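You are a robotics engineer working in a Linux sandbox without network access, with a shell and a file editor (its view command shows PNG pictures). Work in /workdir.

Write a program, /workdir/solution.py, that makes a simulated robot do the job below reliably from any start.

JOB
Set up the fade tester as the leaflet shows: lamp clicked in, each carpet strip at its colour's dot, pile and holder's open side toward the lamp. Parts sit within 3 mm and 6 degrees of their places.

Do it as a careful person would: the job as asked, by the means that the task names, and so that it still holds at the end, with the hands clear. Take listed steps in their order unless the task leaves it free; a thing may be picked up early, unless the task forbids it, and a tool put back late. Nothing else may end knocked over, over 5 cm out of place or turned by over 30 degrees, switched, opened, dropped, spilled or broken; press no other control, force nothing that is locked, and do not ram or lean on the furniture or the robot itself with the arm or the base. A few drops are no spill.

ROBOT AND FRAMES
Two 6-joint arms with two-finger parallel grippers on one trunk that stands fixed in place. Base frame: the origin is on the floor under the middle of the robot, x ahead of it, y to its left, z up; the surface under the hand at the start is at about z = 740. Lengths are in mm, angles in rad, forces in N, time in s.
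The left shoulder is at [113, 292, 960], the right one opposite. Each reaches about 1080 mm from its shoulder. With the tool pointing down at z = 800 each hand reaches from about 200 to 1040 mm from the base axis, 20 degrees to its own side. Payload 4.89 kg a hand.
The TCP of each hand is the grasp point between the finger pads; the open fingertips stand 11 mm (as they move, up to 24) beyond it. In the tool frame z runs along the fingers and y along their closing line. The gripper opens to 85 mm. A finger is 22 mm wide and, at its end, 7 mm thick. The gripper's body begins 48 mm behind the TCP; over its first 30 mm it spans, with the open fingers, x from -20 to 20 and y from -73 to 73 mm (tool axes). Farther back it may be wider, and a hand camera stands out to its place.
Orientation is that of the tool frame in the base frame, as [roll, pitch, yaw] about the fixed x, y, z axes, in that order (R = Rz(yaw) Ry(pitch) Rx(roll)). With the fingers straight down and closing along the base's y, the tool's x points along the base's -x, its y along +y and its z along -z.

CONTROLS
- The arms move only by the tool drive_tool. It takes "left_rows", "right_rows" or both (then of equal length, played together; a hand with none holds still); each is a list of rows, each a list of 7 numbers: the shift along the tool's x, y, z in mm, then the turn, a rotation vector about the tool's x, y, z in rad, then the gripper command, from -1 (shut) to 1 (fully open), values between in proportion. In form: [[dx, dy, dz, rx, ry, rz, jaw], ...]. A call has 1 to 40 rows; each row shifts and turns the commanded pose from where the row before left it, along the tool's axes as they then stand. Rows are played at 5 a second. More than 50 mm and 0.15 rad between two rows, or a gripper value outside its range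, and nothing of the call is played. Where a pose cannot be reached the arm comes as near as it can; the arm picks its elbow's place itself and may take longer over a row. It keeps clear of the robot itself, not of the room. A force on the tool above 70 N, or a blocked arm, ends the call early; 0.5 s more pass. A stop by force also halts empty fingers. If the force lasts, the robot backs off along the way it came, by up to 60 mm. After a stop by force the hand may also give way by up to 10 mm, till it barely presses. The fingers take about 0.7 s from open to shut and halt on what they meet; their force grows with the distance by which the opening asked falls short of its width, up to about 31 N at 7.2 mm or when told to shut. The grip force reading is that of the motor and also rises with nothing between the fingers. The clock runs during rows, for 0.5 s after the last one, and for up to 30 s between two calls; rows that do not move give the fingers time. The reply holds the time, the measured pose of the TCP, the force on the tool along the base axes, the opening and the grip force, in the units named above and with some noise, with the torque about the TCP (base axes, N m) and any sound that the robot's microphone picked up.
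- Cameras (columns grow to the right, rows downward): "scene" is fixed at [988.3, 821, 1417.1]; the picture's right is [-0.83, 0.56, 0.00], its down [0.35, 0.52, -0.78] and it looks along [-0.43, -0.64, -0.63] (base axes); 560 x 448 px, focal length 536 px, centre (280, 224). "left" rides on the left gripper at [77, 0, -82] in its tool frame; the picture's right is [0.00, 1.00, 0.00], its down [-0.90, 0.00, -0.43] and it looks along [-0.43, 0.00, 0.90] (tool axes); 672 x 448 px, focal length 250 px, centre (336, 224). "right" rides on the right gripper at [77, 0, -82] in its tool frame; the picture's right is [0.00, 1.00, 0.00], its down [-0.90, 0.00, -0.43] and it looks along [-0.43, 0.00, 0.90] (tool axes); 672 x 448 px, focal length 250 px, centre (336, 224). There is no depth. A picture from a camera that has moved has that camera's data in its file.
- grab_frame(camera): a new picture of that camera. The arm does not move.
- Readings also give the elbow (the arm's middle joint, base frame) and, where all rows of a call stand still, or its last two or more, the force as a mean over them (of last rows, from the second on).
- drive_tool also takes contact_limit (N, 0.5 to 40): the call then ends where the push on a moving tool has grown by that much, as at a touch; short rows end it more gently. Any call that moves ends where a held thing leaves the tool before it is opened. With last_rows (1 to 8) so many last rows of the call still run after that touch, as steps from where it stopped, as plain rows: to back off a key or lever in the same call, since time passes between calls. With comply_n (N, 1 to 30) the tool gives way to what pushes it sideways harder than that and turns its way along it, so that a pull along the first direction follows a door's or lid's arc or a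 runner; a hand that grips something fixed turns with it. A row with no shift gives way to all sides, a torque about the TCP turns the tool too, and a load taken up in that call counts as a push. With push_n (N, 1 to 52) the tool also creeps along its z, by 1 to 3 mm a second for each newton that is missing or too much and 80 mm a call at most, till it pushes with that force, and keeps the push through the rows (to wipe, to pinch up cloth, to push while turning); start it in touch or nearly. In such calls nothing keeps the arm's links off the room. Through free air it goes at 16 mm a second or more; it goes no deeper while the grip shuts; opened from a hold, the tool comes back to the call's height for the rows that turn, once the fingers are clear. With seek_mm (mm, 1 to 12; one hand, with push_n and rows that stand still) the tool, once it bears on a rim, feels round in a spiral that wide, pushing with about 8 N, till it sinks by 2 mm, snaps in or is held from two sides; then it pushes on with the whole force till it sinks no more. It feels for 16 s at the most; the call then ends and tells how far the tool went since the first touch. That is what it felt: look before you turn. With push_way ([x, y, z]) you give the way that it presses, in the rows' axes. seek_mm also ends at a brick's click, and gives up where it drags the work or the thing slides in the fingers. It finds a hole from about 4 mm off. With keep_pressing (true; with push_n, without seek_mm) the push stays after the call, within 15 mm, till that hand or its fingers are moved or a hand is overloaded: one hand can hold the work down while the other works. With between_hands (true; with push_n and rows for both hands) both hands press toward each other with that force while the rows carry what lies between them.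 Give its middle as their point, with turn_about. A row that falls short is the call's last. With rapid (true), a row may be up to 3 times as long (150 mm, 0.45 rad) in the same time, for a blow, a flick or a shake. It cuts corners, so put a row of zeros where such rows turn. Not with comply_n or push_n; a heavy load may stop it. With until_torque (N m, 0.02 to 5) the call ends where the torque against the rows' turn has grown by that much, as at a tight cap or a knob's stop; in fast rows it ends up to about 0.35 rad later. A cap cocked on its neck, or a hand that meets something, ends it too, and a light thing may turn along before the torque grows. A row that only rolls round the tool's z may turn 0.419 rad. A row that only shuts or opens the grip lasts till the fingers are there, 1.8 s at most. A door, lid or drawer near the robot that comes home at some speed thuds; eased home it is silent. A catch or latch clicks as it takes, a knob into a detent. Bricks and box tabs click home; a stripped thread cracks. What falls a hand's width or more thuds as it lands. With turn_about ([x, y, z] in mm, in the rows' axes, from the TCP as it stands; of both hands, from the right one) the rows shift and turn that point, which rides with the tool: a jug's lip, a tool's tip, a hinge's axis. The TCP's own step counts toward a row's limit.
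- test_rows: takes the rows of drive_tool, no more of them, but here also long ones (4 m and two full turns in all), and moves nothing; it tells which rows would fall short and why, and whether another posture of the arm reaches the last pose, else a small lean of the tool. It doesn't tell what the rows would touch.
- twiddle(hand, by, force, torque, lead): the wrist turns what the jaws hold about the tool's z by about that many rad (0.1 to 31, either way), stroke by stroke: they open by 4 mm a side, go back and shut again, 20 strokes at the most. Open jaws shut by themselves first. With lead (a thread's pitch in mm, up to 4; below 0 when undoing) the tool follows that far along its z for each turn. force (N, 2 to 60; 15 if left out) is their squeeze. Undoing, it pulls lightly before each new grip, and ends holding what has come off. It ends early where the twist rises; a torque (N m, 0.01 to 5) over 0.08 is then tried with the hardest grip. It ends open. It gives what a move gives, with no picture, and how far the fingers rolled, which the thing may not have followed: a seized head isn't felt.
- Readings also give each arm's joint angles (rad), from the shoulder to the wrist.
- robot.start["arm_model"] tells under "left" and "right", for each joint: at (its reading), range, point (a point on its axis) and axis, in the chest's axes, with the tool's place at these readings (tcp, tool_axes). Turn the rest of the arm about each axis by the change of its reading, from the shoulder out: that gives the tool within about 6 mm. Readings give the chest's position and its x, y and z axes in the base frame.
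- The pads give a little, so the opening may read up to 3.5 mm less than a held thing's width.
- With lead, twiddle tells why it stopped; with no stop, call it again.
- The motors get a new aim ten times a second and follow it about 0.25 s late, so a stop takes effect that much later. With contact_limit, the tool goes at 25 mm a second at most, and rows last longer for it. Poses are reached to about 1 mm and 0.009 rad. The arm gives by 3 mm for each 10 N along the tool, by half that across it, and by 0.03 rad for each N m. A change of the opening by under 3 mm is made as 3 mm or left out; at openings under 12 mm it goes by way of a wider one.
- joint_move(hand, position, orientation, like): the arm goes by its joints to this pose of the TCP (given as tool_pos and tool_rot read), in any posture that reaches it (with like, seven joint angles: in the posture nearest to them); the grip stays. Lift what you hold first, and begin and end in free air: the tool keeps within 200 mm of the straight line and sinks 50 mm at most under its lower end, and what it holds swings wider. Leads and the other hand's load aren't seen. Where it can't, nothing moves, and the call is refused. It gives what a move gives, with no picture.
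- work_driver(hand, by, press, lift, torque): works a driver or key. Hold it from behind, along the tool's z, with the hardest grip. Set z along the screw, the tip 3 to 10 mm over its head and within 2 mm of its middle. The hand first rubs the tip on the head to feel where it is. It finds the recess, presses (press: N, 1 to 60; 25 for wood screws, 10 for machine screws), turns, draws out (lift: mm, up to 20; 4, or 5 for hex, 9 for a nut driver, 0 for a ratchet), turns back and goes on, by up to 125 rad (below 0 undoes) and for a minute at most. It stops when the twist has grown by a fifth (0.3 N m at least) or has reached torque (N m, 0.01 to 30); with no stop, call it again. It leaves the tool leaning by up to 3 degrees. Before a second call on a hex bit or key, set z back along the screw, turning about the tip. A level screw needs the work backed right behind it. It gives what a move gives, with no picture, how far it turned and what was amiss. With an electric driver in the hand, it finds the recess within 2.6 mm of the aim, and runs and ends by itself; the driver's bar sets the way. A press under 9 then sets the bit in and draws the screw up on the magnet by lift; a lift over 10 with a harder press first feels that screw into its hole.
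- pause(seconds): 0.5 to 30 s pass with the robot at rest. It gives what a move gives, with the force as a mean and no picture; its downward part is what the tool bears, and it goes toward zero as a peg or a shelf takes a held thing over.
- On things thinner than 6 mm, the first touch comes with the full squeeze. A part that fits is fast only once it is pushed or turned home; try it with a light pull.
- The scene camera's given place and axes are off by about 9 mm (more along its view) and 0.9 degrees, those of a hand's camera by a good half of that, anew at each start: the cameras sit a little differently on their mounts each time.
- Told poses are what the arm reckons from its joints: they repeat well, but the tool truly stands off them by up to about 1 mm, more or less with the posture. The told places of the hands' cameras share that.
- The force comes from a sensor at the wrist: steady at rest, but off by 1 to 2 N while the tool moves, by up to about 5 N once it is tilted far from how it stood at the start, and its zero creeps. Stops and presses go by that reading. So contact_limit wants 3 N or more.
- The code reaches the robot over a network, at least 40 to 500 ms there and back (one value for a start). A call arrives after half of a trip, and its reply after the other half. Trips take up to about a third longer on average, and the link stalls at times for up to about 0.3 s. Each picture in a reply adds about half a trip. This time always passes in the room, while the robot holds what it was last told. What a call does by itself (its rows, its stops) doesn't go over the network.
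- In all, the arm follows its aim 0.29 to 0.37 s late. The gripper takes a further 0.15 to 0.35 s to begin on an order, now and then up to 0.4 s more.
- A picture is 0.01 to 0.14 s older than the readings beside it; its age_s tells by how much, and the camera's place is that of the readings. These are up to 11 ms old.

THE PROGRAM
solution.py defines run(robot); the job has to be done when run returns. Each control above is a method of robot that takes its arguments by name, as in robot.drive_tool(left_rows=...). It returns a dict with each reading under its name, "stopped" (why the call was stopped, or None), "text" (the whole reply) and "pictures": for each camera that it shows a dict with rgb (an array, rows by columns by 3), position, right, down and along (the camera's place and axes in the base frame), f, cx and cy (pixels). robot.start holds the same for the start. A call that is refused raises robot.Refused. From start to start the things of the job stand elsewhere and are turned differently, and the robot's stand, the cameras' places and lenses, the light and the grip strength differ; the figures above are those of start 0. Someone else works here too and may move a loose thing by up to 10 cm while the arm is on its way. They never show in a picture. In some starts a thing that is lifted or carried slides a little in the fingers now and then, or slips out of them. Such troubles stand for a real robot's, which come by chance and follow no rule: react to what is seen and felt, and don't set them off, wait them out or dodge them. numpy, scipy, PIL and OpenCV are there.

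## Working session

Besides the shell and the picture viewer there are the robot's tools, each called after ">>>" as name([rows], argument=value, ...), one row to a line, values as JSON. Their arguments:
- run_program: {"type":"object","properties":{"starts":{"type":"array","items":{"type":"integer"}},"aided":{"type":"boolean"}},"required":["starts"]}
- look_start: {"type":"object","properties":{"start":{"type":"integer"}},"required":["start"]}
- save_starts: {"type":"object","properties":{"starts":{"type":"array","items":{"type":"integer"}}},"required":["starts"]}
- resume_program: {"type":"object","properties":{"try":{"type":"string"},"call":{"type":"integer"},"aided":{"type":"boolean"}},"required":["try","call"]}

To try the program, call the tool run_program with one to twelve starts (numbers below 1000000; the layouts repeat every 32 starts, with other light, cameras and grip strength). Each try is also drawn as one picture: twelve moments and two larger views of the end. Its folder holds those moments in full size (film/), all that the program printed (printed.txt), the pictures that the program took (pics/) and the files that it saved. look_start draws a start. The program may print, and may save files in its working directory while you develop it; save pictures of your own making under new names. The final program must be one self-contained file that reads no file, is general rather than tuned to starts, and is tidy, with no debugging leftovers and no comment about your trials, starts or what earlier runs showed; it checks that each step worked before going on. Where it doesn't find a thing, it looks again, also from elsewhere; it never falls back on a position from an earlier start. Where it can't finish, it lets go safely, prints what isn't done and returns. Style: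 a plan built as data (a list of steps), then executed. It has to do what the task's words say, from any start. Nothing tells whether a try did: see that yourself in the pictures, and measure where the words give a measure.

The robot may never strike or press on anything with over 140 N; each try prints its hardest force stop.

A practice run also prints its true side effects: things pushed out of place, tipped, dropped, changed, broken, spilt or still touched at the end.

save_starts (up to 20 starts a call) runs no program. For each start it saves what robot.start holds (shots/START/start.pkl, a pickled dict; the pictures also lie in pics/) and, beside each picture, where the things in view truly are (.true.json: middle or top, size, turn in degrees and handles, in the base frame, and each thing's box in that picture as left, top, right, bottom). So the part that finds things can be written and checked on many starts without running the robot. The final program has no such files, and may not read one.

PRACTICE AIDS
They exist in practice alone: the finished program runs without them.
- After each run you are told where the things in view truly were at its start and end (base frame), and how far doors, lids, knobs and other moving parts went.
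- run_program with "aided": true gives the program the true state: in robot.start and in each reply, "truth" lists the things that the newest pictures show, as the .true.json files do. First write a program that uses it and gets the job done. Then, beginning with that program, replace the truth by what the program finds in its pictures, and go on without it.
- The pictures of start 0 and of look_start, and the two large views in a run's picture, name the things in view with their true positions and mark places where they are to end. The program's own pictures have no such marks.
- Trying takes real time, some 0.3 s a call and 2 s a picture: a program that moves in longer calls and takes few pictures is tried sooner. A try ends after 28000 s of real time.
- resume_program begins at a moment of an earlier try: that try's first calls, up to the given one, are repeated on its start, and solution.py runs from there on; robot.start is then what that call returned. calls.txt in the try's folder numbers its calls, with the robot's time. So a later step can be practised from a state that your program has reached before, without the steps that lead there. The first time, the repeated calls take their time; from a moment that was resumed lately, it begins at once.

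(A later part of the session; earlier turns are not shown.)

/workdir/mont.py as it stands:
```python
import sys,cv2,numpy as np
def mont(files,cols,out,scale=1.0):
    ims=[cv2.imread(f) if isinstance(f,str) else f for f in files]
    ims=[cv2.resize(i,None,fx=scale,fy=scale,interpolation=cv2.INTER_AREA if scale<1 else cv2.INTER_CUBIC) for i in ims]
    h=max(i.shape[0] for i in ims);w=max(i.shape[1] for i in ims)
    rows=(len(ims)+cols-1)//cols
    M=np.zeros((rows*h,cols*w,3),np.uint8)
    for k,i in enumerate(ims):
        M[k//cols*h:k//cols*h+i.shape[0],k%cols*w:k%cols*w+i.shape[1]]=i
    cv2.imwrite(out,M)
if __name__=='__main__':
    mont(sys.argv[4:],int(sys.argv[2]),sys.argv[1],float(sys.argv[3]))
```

View /workdir/view/a.png

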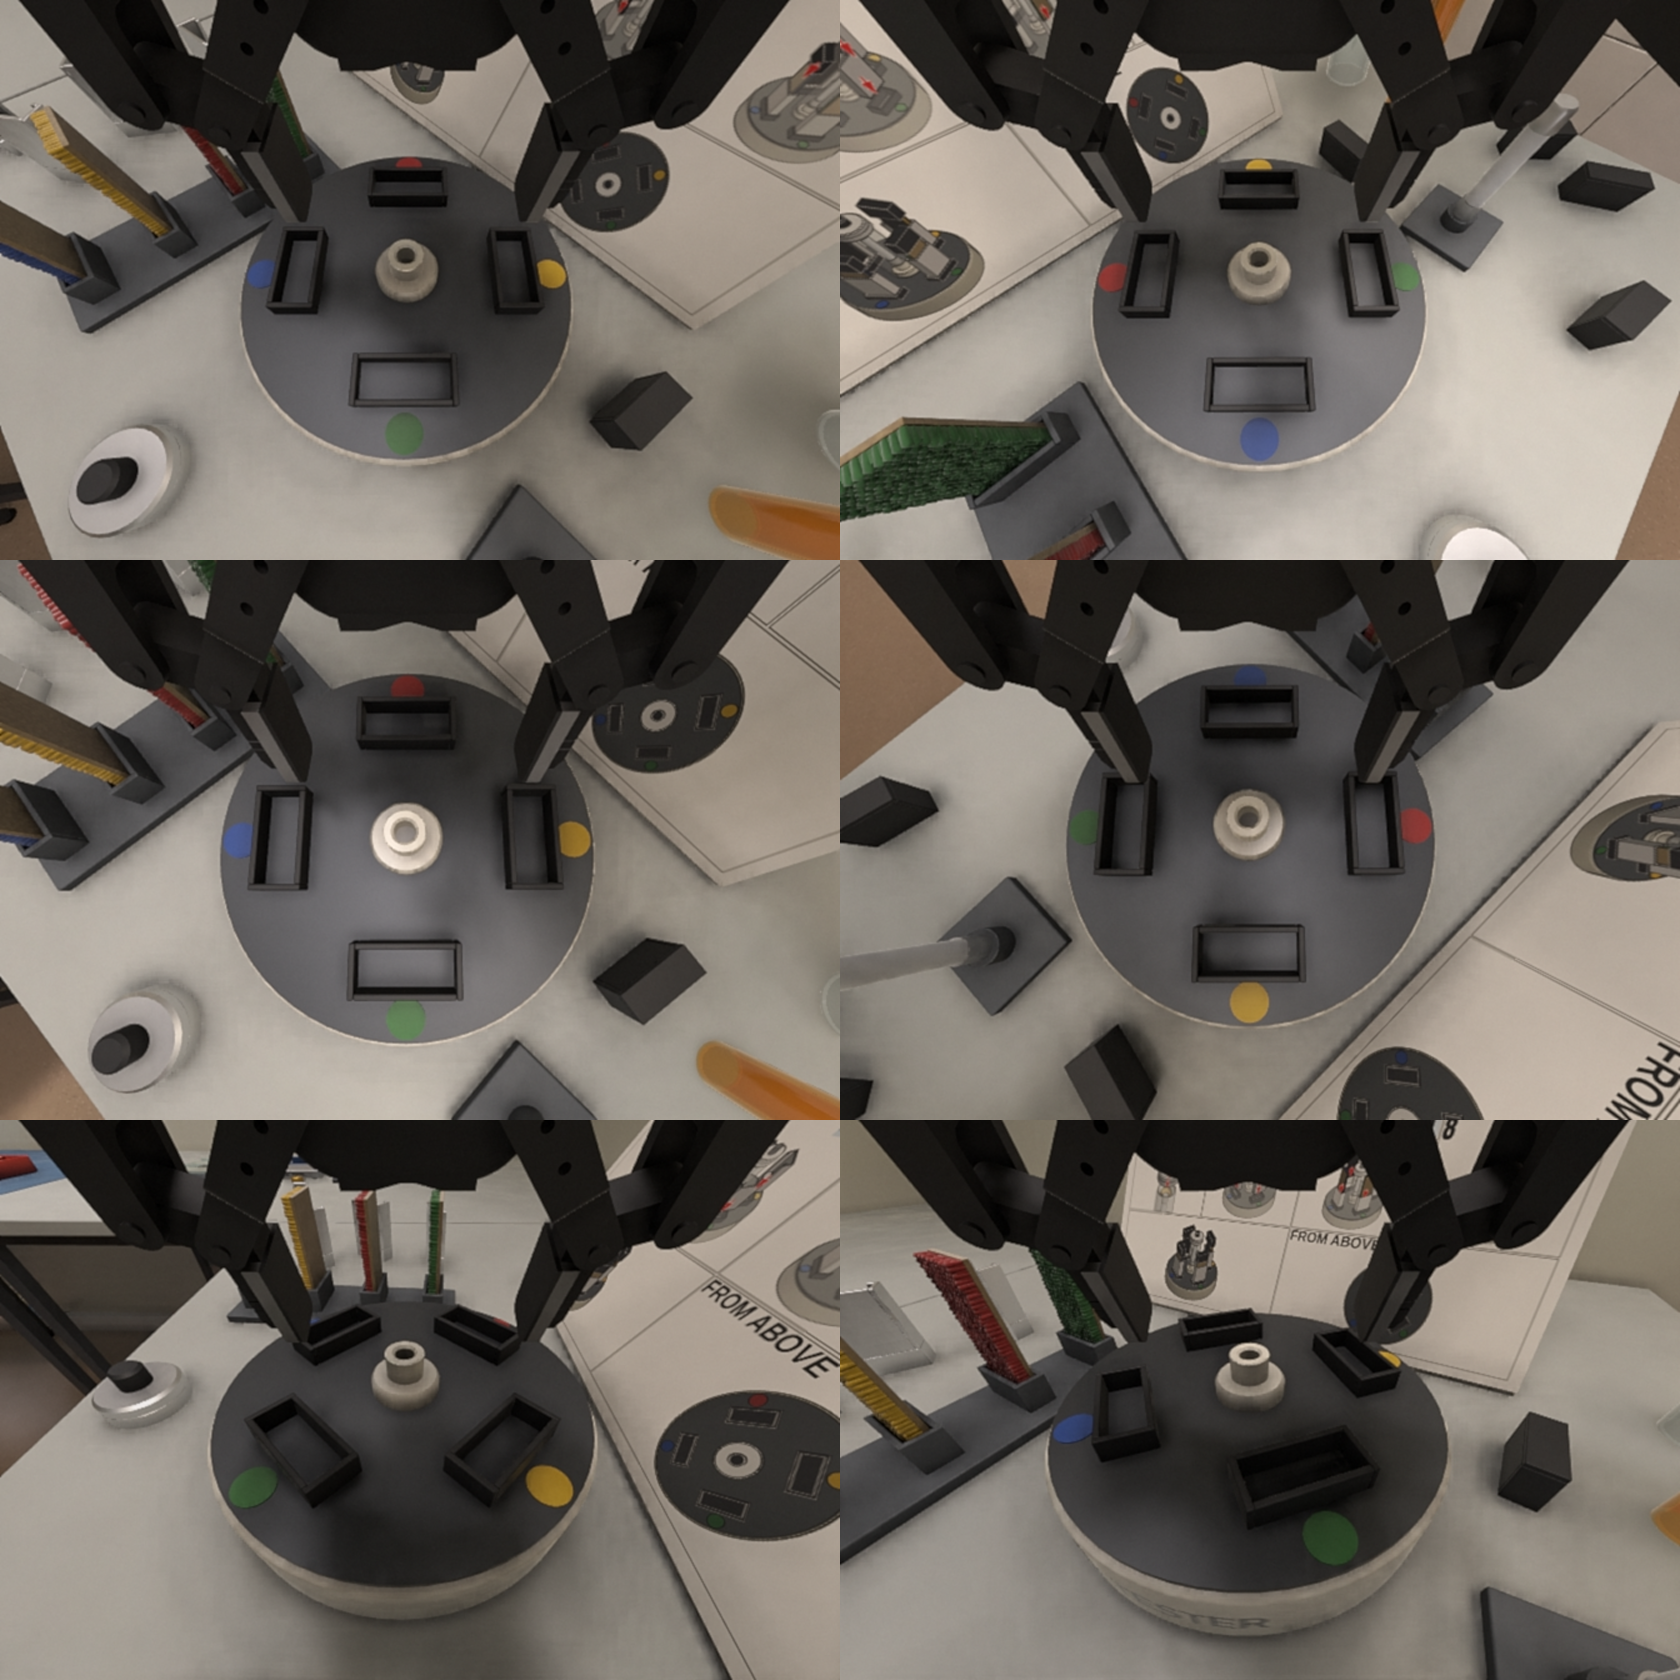

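View /workdir/view/b.png

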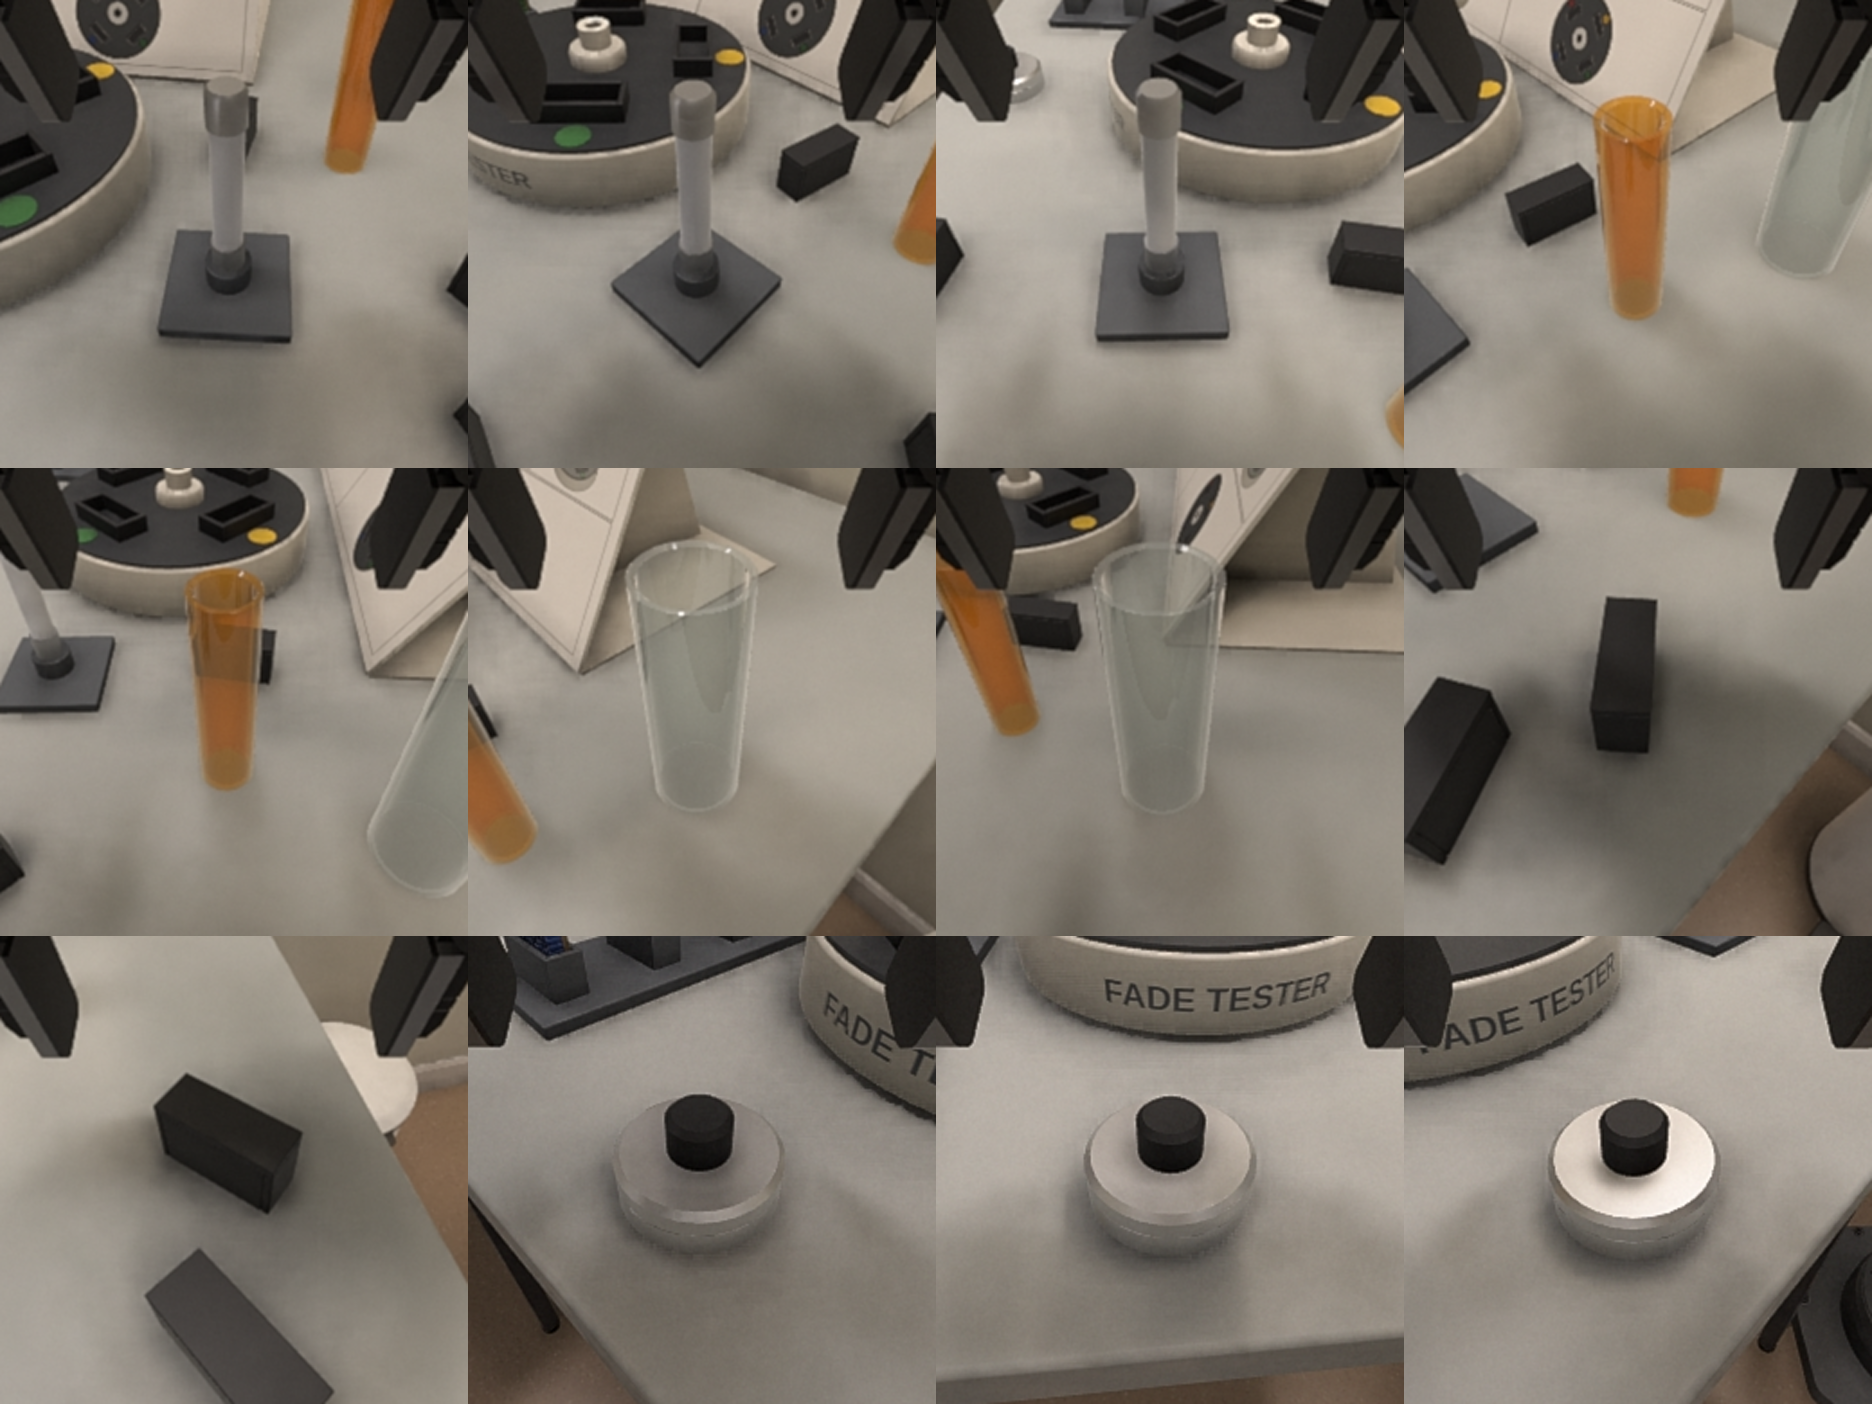

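View /workdir/view/c.png

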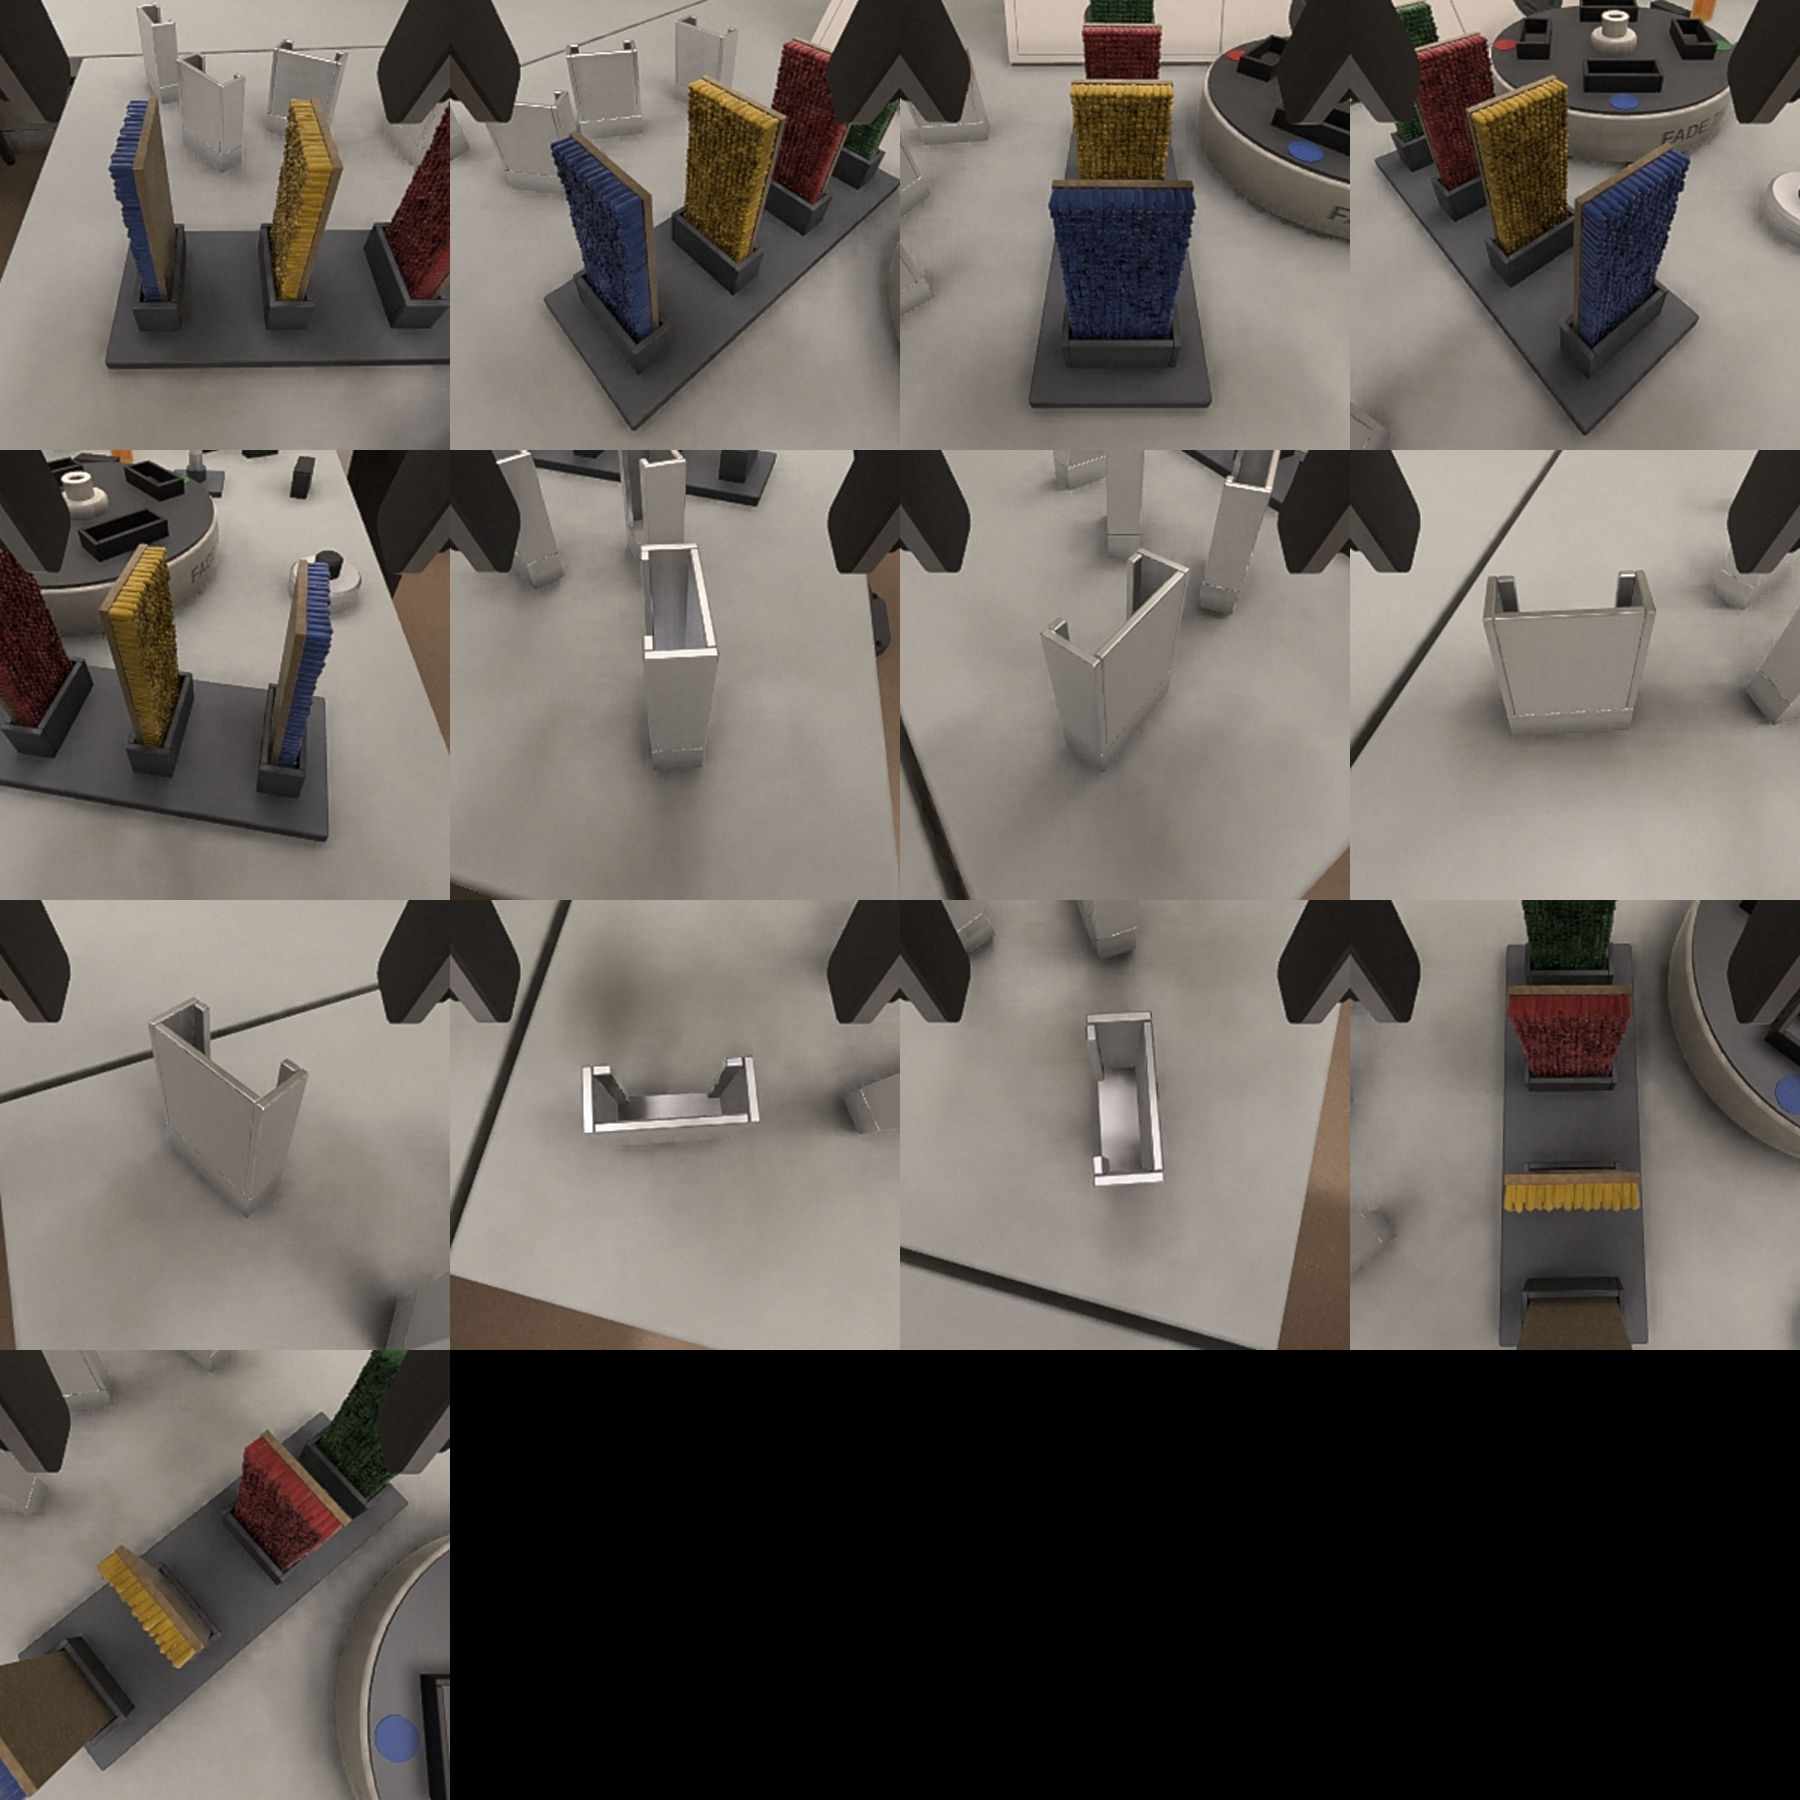

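```bash
cd /workdir
cat > t2.py <<'E'
import pickle,numpy as np,cv2
from scipy.optimize import least_squares
from scipy.spatial.transform import Rotation as Rot
P=pickle.load(open('runs/005_start0/pics.pkl','rb'))
# SIFT bundle adjustment: hand-eye, focal, distortion
def cam(c):
    return np.array(c['position']),Rot.from_matrix(np.column_stack([c['right'],c['down'],c['along']])).as_matrix()
for src,hand in ((P,'right'),(P,'left'),(pickle.load(open('runs/004_start0/pics.pkl','rb')),'right')):
    V=[r['pictures'][c] for c,r in src if c==hand]
    sift=cv2.SIFT_create(contrastThreshold=0.02)
    K=[]
    for v in V:
        g=cv2.cvtColor(v['rgb'],cv2.COLOR_RGB2GRAY);m=np.full(g.shape,255,np.uint8);m[340:]=0;m[260:,:270]=0;m[260:,400:]=0
        k,d=sift.detectAndCompute(g,m);K.append((np.array([x.pt for x in k])-0.25,d))
    M=[]
    for i in range(len(V)):
        for j in range(i+1,len(V)):
            for a,b in cv2.BFMatcher().knnMatch(K[i][1],K[j][1],k=2):
                if a.distance<0.65*b.distance:M.append((i,j,*K[i][0][a.queryIdx],*K[j][0][a.trainIdx]))
    M=np.array(M);I=M[:,0].astype(int);J=M[:,1].astype(int)
    T=np.array([cam(v)[0] for v in V]);R=np.array([cam(v)[1] for v in V])
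    def res(x):
        t=T+R@x[:3];r=R@Rot.from_rotvec(x[3:6]/100).as_matrix()
        def ray(uv,k):
            n=(uv+0.5-[336+x[8],224+x[9]])/(249.9*(1+x[6]/100));n=n*(1+x[7]/100*(n**2).sum(1,keepdims=True))
            d=np.einsum('nij,nj->ni',r[k],np.c_[n,np.ones(len(n))]);return d/np.linalg.norm(d,axis=1,keepdims=True)
        a=ray(M[:,2:4],I);b=ray(M[:,4:6],J);e=t[J]-t[I];e/=np.linalg.norm(e,axis=1,keepdims=True)
        return 250*(np.cross(a,b)*e).sum(1)/np.sqrt((np.cross(a,e)**2).sum(1)+(np.cross(b,e)**2).sum(1))
    for n in (6,8,10):
        s=least_squares(lambda x:np.r_[res(np.r_[x,np.zeros(10-n)]),x*0.03],np.zeros(n),loss='cauchy',f_scale=0.5)
        r=res(np.r_[s.x,np.zeros(10-n)]);print(hand,len(M),n,np.round(s.x,2),'med',np.median(abs(r)).round(3),(abs(r)<1).mean().round(2))
E
python3 t2.py
```

```text
right 2458 6 [ -2.73  -1.85 -12.33  -0.05  -0.1    0.18] med 29.257 0.17
right 2458 8 [-0.00000000e+00 -0.00000000e+00 -1.16086856e+06 -0.00000000e+00
  0.00000000e+00  1.00000000e-02  7.78972610e+05 -0.00000000e+00] med 0.007 1.0
right 2458 10 [-7.5635605e+05 -1.0000000e-02  2.0000000e-02  1.0000000e-02
  3.1386000e+02  3.0100000e+00  8.5000000e-01 -0.0000000e+00
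  8.7907980e+05  0.0000000e+00] med 0.008 1.0
left 980 6 [-1.22  0.51  7.12  0.45  0.37 -0.6 ] med 54.077 0.08
left 980 8 [ 0.37  2.91 -2.43  1.84 -0.51 -1.    5.81 -1.62] med 52.605 0.08
left 980 10 [ 0.43  3.52 -2.93  1.77  0.74 -0.62  8.61 -0.09  3.61  1.65] med 52.206 0.08
right 15120 6 [-17.03  -0.61 -10.85   0.39  -0.34   0.33] med 0.198 0.84
right 15120 8 [-19.83  -0.61 -12.28   0.42  -0.34   0.32   0.74   0.02] med 0.196 0.84
right 15120 10 [-2.204e+01  2.580e+00 -1.193e+01  1.100e-01 -1.700e-01  3.500e-01
  5.800e-01  1.000e-02  1.690e+00  1.660e+00] med 0.184 0.84
```

```bash
cd /workdir && cat > t3.py <<'E'
import pickle,numpy as np,cv2
from scipy.optimize import least_squares
from scipy.spatial.transform import Rotation as Rot
from mont import mont
P=pickle.load(open('runs/005_start0/pics.pkl','rb'))
V=[r['pictures'][c] for c,r in P[:11]]
def cam(c,x):
    R=Rot.from_matrix(np.column_stack([c['right'],c['down'],c['along']])).as_matrix()
    return np.array(c['position'])+R@x[:3],R@Rot.from_rotvec(x[3:6]/100).as_matrix()
def proj(c,x,X):
    t,R=cam(c,x);q=(X-t)@R;return q[...,:2]/q[...,2:]*249.9+[335.5,223.5]
H={'red':(0,0),'blue':(112,90),'green':(60,180),'yellow':(22,270)}
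obs=[]
for i,v in enumerate(V):
    hsv=cv2.cvtColor(v['rgb'],cv2.COLOR_RGB2HSV).astype(int)
    for n,(h,a) in H.items():
        m=((abs((hsv[...,0]-h+90)%180-90)<14)&(hsv[...,1]>60)&(hsv[...,2]>50)).astype(np.uint8)
        k,l,st,ce=cv2.connectedComponentsWithStats(m)
        g=proj(v,np.zeros(6),np.array([636+88*np.cos(np.radians(a)),70+88*np.sin(np.radians(a)),775]))
        for j in range(1,k):
            if st[j,4]>150 and np.linalg.norm(ce[j]-g)<25:
                cs=cv2.findContours((l==j).astype(np.uint8),cv2.RETR_EXTERNAL,cv2.CHAIN_APPROX_NONE)[0][0]
                e=cv2.fitEllipse(cs);obs.append((i,np.radians(a),*e[0]))
def res(p):
    return np.concatenate([proj(V[i],p[:6],np.array([p[6]+p[9]*np.cos(a+p[10]),p[7]+p[9]*np.sin(a+p[10]),p[8]]))-[u,v] for i,a,u,v in obs]+[p[:6]*0.05])
s=least_squares(res,np.r_[np.zeros(6),636,70,775,88,0],loss='cauchy',f_scale=0.5);p=s.x
print(len(obs),p.round(3),np.median(abs(res(p))))
def rect(v,z,S=3.5,half=110):
    g=(np.arange(int(2*half*S))+.5)/S-half
    X=np.stack([*np.meshgrid(g+p[6],p[7]-g),np.full((len(g),len(g)),z)],-1)
    uv=proj(v,p[:6],X).astype(np.float32);im=cv2.remap(v['rgb'][:,:,::-1].copy(),uv[...,0],uv[...,1],cv2.INTER_CUBIC)
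    return im.astype(float)
ims=[]
for z in (p[8],p[8]+12):
    im=np.median([rect(V[i],z) for i in range(9)],0);im=(255*(im/255)**0.6).astype(np.uint8)
    for k in range(0,221,10):cv2.line(im,(int(k*3.5),380),(int(k*3.5),390),(0,255,0),1)
    ims.append(im)
mont(ims,2,'view/a.png')
E
python3 t3.py
```

```text
38 [-2.09500e+00  2.04000e+00 -1.40620e+01  2.03200e+00 -4.57000e-01
  6.95000e-01  6.31876e+02  7.32400e+01  7.84550e+02  9.00290e+01
 -4.00000e-03] 0.14852710482966813
```

View /workdir/view/a.png

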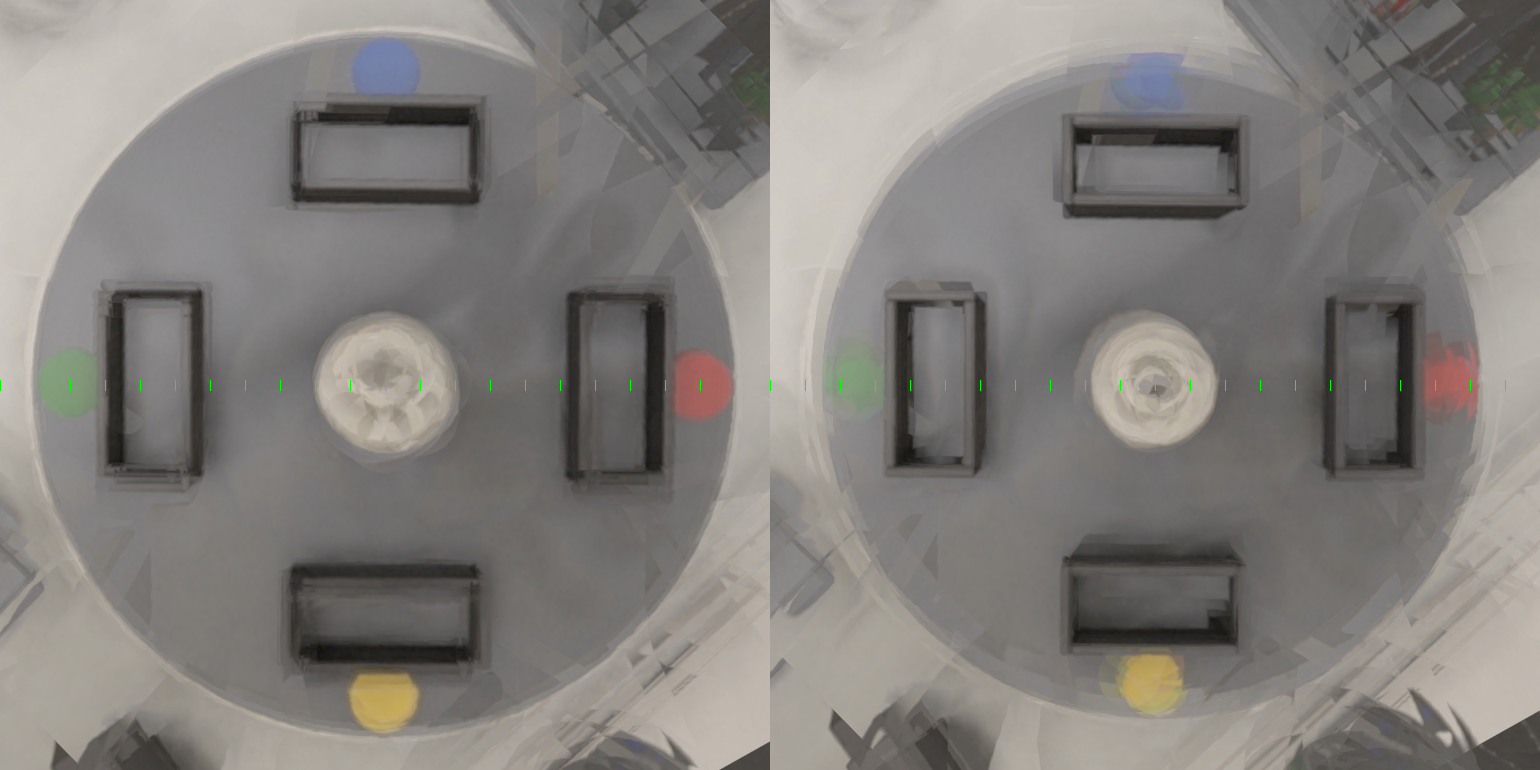

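```bash
mkdir -p /workdir/src && cd /workdir && cat > src/a_geom.py <<'E'
import math

import cv2
import numpy as np
from scipy import ndimage
from scipy.spatial.transform import Rotation

# ---------------------------------------------------------------- frames

TABLE = 740.0
UP = np.array([0.0, 0.0, 1.0])
HANDS = ("left", "right")


def frame(pos=(0, 0, 0), rot=None):
    """A 4 x 4 pose."""
    pose = np.eye(4)
    pose[:3, 3] = pos
    if rot is not None:
        pose[:3, :3] = rot
    return pose


def spin(vector):
    return cv2.Rodrigues(np.asarray(vector, float))[0]


def spin_of(rot):
    return Rotation.from_matrix(rot).as_rotvec()


def nudge(six):
    """The pose made of a shift and a rotation vector."""
    return frame(six[:3], spin(six[3:]))


def standing(x, y, yaw=0.0, z=TABLE):
    return frame((x, y, z), spin((0, 0, yaw)))


def inverse(pose):
    return frame(-pose[:3, :3].T @ pose[:3, 3], pose[:3, :3].T)


def carry(pose, points):
    return np.asarray(points, float) @ pose[:3, :3].T + pose[:3, 3]


def shifted(pose, by):
    return frame(pose[:3, 3] + by, pose[:3, :3])


def yaw_of(pose):
    return math.atan2(pose[1, 0], pose[0, 0])


def wrap(angle):
    return (angle + math.pi) % (2 * math.pi) - math.pi


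def unit(vector):
    return vector / np.maximum(np.linalg.norm(vector, axis=-1, keepdims=True), 1e-9)


def heading(angle):
    return np.array([math.cos(angle), math.sin(angle), 0.0])


def apart(a, b):
    """Level distance between two poses."""
    return float(np.linalg.norm(a[:2, 3] - b[:2, 3]))


# ---------------------------------------------------------------- shapes

class Shape:
    """Solids and the edges that a camera can see on them, in the thing's own frame."""

    def __init__(self, step=2.5):
        self.step = step
        self.points = np.zeros((0, 3))
        self.tangents = np.zeros((0, 3))
        self.flanks, self.boxes, self.drums = [], [], []

    def _add(self, points, tangents):
        self.points = np.vstack([self.points, points])
        self.tangents = np.vstack([self.tangents, np.broadcast_to(tangents, points.shape)])
        return self

    def _shares(self, length):
        count = max(2, int(length / self.step + 0.37))
        return ((np.arange(count) + 0.7) / (count + 0.4))[:, None]

    def line(self, a, b):
        a, b = np.array(a, float), np.array(b, float)
        return self._add(a + self._shares(np.linalg.norm(b - a)) * (b - a), unit(b - a))

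    def loop(self, corners, z):
        for a, b in zip(corners, [*corners[1:], corners[0]]):
            self.line((*a, z), (*b, z))
        return self

    def posts(self, corners, z0, z1):
        for corner in corners:
            self.line((*corner, z0), (*corner, z1))
        return self

    def circle(self, radius, z, centre=(0, 0)):
        count = max(12, int(2 * math.pi * radius / self.step + 0.37))
        angle = np.arange(count) * 2 * math.pi / count
        out = np.column_stack([np.cos(angle), np.sin(angle), 0 * angle])
        return self._add(radius * out + (*centre, z), np.cross(UP, out))

    def flank(self, radius, z0, z1):
        """The two outlines of a cylinder, which depend on where it is seen from."""
        self.flanks.append((radius, z0 + self._shares(z1 - z0) * (z1 - z0)))
        return self

    def box(self, low, high):
        self.boxes.append((np.minimum(low, high).astype(float), np.maximum(low, high).astype(float)))
        return self

    def drum(self, radius, z0, z1):
        self.drums.append((radius, z0, z1))
        return self

    def edges(self, eye):
        points, tangents = [self.points], [self.tangents]
        towards, far = math.atan2(eye[1], eye[0]), math.hypot(eye[0], eye[1])
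        for radius, heights in self.flanks:
            half = math.acos(min(1.0, radius / max(far, 1e-6)))
            for side in (-half, half):
                points.append(radius * heading(towards + side) + heights * UP)
                tangents.append(np.tile(UP, (len(heights), 1)))
        return np.vstack(points), np.vstack(tangents)

    def hides(self, eye, points, grow=-0.15):
        """Which of the points lie behind one of the solids."""
        ray = points - eye
        ray = np.where(np.abs(ray) < 1e-9, 1e-9, ray)
        hidden = np.zeros(len(points), bool)
        for low, high in self.boxes:
            a, b = (low - grow - eye) / ray, (high + grow - eye) / ray
            enter, leave = np.minimum(a, b).max(1), np.maximum(a, b).min(1)
            hidden |= (enter < leave) & (enter < 1) & (leave > 0)
        for radius, z0, z1 in self.drums:
            square = (ray[:, :2] ** 2).sum(1)
            middle = -(ray[:, :2] @ eye[:2]) / square
            spread = middle ** 2 - (eye[:2] @ eye[:2] - (radius + grow) ** 2) / square
            half = np.sqrt(np.maximum(spread, 0))
            a, b = (z0 - grow - eye[2]) / ray[:, 2], (z1 + grow - eye[2]) / ray[:, 2]
            enter = np.maximum(middle - half, np.minimum(a, b))
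            leave = np.minimum(middle + half, np.maximum(a, b))
            hidden |= (enter < leave) & (enter < 1) & (leave > 0)
        return hidden


def rectangle(half_x, half_y, x=0.0, y=0.0):
    return [(x - half_x, y - half_y), (x + half_x, y - half_y),
            (x + half_x, y + half_y), (x - half_x, y + half_y)]


def fingertip(gap):
    """How far the fingertips stand beyond the TCP at an opening."""
    return math.sqrt(57.5 ** 2 - (gap / 2 - 5.7) ** 2) - 33.0


def gripper_shape(gap):
    """The gripper in the tool frame, as it blocks the view."""
    shape, tip, half = Shape(), fingertip(gap), gap / 2
    shape.box((-21, -40, -140), (21, 40, -46)).box((-33, -33, -140), (33, 33, -66))
    for side in (-1, 1):
        shape.box((-11, side * half, tip - 38), (11, side * (half + 8), tip))
        shape.box((-14, side * half, tip - 60), (14, side * (half + 18), tip - 28))
        shape.box((-20, side * (half / 2 - 4), -80), (20, side * (half + 12), tip - 40))
        shape.box((-14, side * half, -80), (14, side * (half + 34), tip - 44))
    return shape


E
cat > dev.py <<'E'
import pickle,sys,glob,time
for _f in sorted(glob.glob('/workdir/src/[a-z]_*.py')): exec(compile(open(_f).read(),_f,'exec'))
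from mont import mont
np.set_printoptions(precision=2,suppress=True,linewidth=170)
E
cat > t4.py <<'E'
from dev import *
class V:
    def __init__(s,hand,r):
        c=r['pictures'][hand];s.hand=hand;s.rgb=c['rgb'];s.img=cv2.GaussianBlur(c['rgb'].astype(np.float32),(0,0),0.6)
        s.told=frame(c['position'],Rotation.from_matrix(np.column_stack([c['right'],c['down'],c['along']])).as_matrix())
        s.tool=frame(*r['pose']);s.grip=gripper_shape(85.2)
def project(cam,P,k=(0,0,0,0)):
    q=(P-cam[:3,3])@cam[:3,:3];n=q[:,:2]/np.maximum(q[:,2:],1)
    n=n*(1+k[1]/100*(n**2).sum(1,keepdims=True))
    return n*249.9*(1+k[0]/100)+[335.5+k[2],223.5+k[3]]
def search(img,uv,nrm,reach):
    off=np.arange(-reach-1.5,reach+1.51,0.5);tan=nrm[:,::-1]*[1,-1];prof=0
    for a in (-1.2,0,1.2):
        g=(uv[:,None]+a*tan[:,None]+off[None,:,None]*nrm[:,None]).astype(np.float32)
        prof=prof+cv2.remap(img,g[...,0],g[...,1],cv2.INTER_CUBIC,borderMode=cv2.BORDER_REPLICATE)/3
    d=np.linalg.norm(prof[:,2:]-prof[:,:-2],axis=2)/1.732;off=off[1:-1]
    peak=(d[:,1:-1]>=d[:,:-2])&(d[:,1:-1]>d[:,2:])
    sc=np.where(peak,np.sqrt(d[:,1:-1])*np.exp(-0.5*(off[1:-1]/(0.7*reach))**2),0);j=sc.argmax(1)+1;i=np.arange(len(uv))
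    a,b,c=d[i,j-1],d[i,j],d[i,j+1];o=off[j]+0.25*(a-c)/np.minimum(a-2*b+c,-1e-6)
    w=b**2/(b**2+4**2)*(sc.max(1)>0)
    return o,w
def devfit(views,build,x0,sig,reaches=(5,4,3,2,2,1.5,1.5,1.5),draw=None,quiet=False):
    names=list(x0);x=np.array([x0[n] for n in names],float);xp=x.copy();sg=np.array([sig.get(n,3) for n in names],float)
    def state(x):
        return build(dict(zip(names,x)))
    def uvs(st,v):
        items,cam,k=st(v);out=[];
        for sh,pose in items:
            p,t=sh.edges(carry(inverse(pose),cam[:3,3]));out.append((carry(pose,p),t@pose[:3,:3].T))
        return np.vstack([o[0] for o in out]),np.vstack([o[1] for o in out]),items,cam,k
    for reach in reaches:
        st=state(x);obs=[]
        for v in views:
            P,T,items,cam,k=uvs(st,v);uv=project(cam,P,k);t=project(cam,P+T*0.1,k)-uv;ok=np.linalg.norm(t,axis=1)>0.02
            ok&=(uv>4).all(1)&(uv<[667,443]).all(1)
            for sh,pose in items:
                iv=inverse(pose);ok&=~sh.hides(carry(iv,cam[:3,3]),carry(iv,P))
            if not getattr(v,'nogrip',0):
                iv=inverse(v.tool);ok&=~v.grip.hides(carry(iv,cam[:3,3]),carry(iv,P),1.5)
            n=unit(t[ok])[:,::-1]*[1,-1]
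            o,w=search(v.img,uv[ok],n,reach) if ok.any() else (np.zeros(0),np.zeros(0))
            obs.append((ok,n,uv[ok]+n*o[:,None],w))
        def res(x):
            st=state(x);out=[]
            for v,(ok,n,tg,w) in zip(views,obs):
                P,T,items,cam,k=uvs(st,v)
                if len(P)!=len(ok):return None
                out.append(((project(cam,P[ok],k)-tg)*n).sum(1))
            return np.concatenate(out)
        r0=res(x);J=[]
        for i in range(len(x)):
            e=np.zeros(len(x));e[i]=1e-3*min(1,sg[i]);r=res(x+e)
            if r is None:e=-e;r=res(x+e)
            J.append((r-r0)/e[i])
        J=np.array(J).T;w0=np.concatenate([o[3] for o in obs]);dx=np.zeros(len(x))
        for it in range(6):
            r=r0+J@dx;w=w0/(1+(r/(0.25*reach))**2)**2/0.7**2
            H=J.T@(J*w[:,None])+np.diag(1/sg**2);dx=-np.linalg.solve(H,J.T@(w*r0)+(x-xp)/sg**2)
        x=x+dx
    sd=np.sqrt(np.diag(np.linalg.inv(H)))
    if not quiet:print(' '.join('%s=%.2f(%.2f)'%z for z in zip(names,x,sd)),'| med',np.median(abs(r[w0>.5])).round(3),len(r))
    if draw is not None:
        ims=[];st=state(x)
        for i in draw:
            v=views[i];P,T,items,cam,k=uvs(st,v);ok=obs[i][0]
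            uv=project(cam,P,k);uv=uv[ok] if len(ok)==len(uv) else uv
            lo=np.maximum(uv.min(0)-8,0).astype(int);hi=(uv.max(0)+8).astype(int);S=devfit.size/max(hi-lo)
            im=cv2.resize((255*(v.rgb[lo[1]:hi[1],lo[0]:hi[0],::-1]/255)**0.7).astype(np.uint8),None,fx=S,fy=S,interpolation=cv2.INTER_CUBIC)
            for u in (uv-lo+0.5)*S-0.5:cv2.circle(im,tuple((u*16).astype(int)),16,(0,0,255),-1,cv2.LINE_AA,4)
            ims.append(cv2.rotate(im,cv2.ROTATE_180))
        devfit.ims=ims
    return dict(zip(names,x))
devfit.size=750
P=pickle.load(open('runs/005_start0/pics.pkl','rb'));VS=[V(c,r) for c,r in P]
def delta(p,s=''):return nudge(np.array([p[s+'cx'],p[s+'cy'],p[s+'cz'],p[s+'rx']/100,p[s+'ry']/100,p[s+'rz']/100]))
def tester(p):
    s=Shape(3.1);s.circle(p['R'],0)
    for k in range(4):
        a=k*math.pi/2;s.circle(p['dr'],0.2,p['dR']*heading(a)[:2]);c=p['sR']*heading(a)
        ox,oy,ix,iy=(p['ox'],p['oy'],p['ix'],p['iy']) if k%2==0 else (p['oy'],p['ox'],p['iy'],p['ix'])
        for hx,hy in((ox,oy),(ix,iy)):
            q=rectangle(hx,hy,*c[:2]);s.loop(q,p['sh']).loop(q,0)
        s.posts(rectangle(ox,oy,*c[:2]),0,p['sh'])
        for g in(-1,1):
            s.box(c+(g*ix,-oy,0),c+(g*ox,oy,p['sh']));s.box(c+(-ox,g*iy,0),c+(ox,g*oy,p['sh']))
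    s.circle(p['nr'],p['nh']).circle(p['hr'],p['nh']).flank(p['nr'],p['bh'],p['nh']-1).drum(p['nr'],0,p['nh']).circle(p['nr'],p['bh'])
    s.circle(p['br'],0).flank(p['br'],0,p['bh']-3).drum(p['br'],0,p['bh']-3).drum(p['br']-3,0,p['bh'])
    return s
if __name__=='__main__':
    def build(p):
        s=tester(p);pose=standing(p['x'],p['y'],p['yaw']/100,p['z']);d=delta(p);k=[p.get(n,0) for n in('f','k1','u0','v0')]
        return lambda v:([(s,pose)],v.told@d,k)
    x0=dict(cx=-2.1,cy=2,cz=-14,rx=2,ry=-.46,rz=.7,x=631.9,y=73.2,z=784.5,yaw=-.4,R=100,dr=9.6,dR=90,sR=65,ox=13,oy=27,ix=10,iy=24,sh=12,nr=11,nh=26,hr=5.5,bh=12,br=19)
    p=devfit(VS[:11],build,x0,{'cz':10,'z':10},draw=[0,5,9,10]);mont(devfit.ims,2,'view/a.png')
    pickle.dump(p,open('p_t.pkl','wb'))
    devfit(VS[:11],build,{**p,'f':0,'k1':0},{'cz':10,'z':10},reaches=(2,1.5,1.5,1.5))
    devfit(VS[:11],build,{**p,'f':0,'k1':0,'u0':0,'v0':0},{'cz':10,'z':10},reaches=(2,1.5,1.5,1.5))
E
time python3 t4.py
```

```text
cx=-2.64(0.11) cy=-1.93(0.08) cz=-14.56(0.35) rx=-0.22(0.04) ry=-0.16(0.06) rz=0.22(0.11) x=631.87(0.01) y=73.15(0.01) z=783.61(0.06) yaw=0.05(0.12) R=100.78(0.18) dr=9.68(0.04) dR=89.58(0.17) sR=64.93(0.12) ox=12.71(0.03) oy=26.97(0.06) ix=9.93(0.03) iy=24.22(0.05) sh=12.27(0.05) nr=9.95(0.05) nh=23.10(0.13) hr=5.18(0.06) bh=9.94(0.19) br=18.73(0.07) | med 0.223 8710
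cx=-2.42(0.11) cy=-1.61(0.09) cz=-12.81(0.47) rx=-0.01(0.05) ry=-0.30(0.06) rz=0.42(0.11) x=631.82(0.01) y=73.19(0.01) z=783.96(0.08) yaw=-0.12(0.12) R=101.74(0.24) dr=9.75(0.04) dR=90.48(0.23) sR=65.43(0.18) ox=12.85(0.03) oy=27.20(0.08) ix=10.04(0.03) iy=24.37(0.07) sh=12.22(0.05) nr=10.03(0.05) nh=22.97(0.14) hr=5.22(0.07) bh=9.72(0.20) br=18.94(0.09) f=-1.87(0.17) k1=-0.95(0.35) | med 0.213 8858
cx=-2.20(0.14) cy=-1.62(0.10) cz=-13.11(0.49) rx=0.15(0.09) ry=-0.21(0.07) rz=0.44(0.11) x=631.81(0.01) y=73.20(0.02) z=784.11(0.10) yaw=-0.16(0.13) R=102.11(0.27) dr=9.78(0.04) dR=90.85(0.25) sR=65.71(0.20) ox=12.89(0.04) oy=27.32(0.09) ix=10.07(0.03) iy=24.48(0.08) sh=12.21(0.05) nr=10.08(0.05) nh=23.04(0.14) hr=5.25(0.07) bh=9.73(0.20) br=19.02(0.09) f=-2.24(0.21) k1=-0.64(0.39) u0=0.58(0.21) v0=-0.47(0.27) | med 0.208 8833
real	0m5.130s
user	0m5.186s
sys	0m0.385s
```

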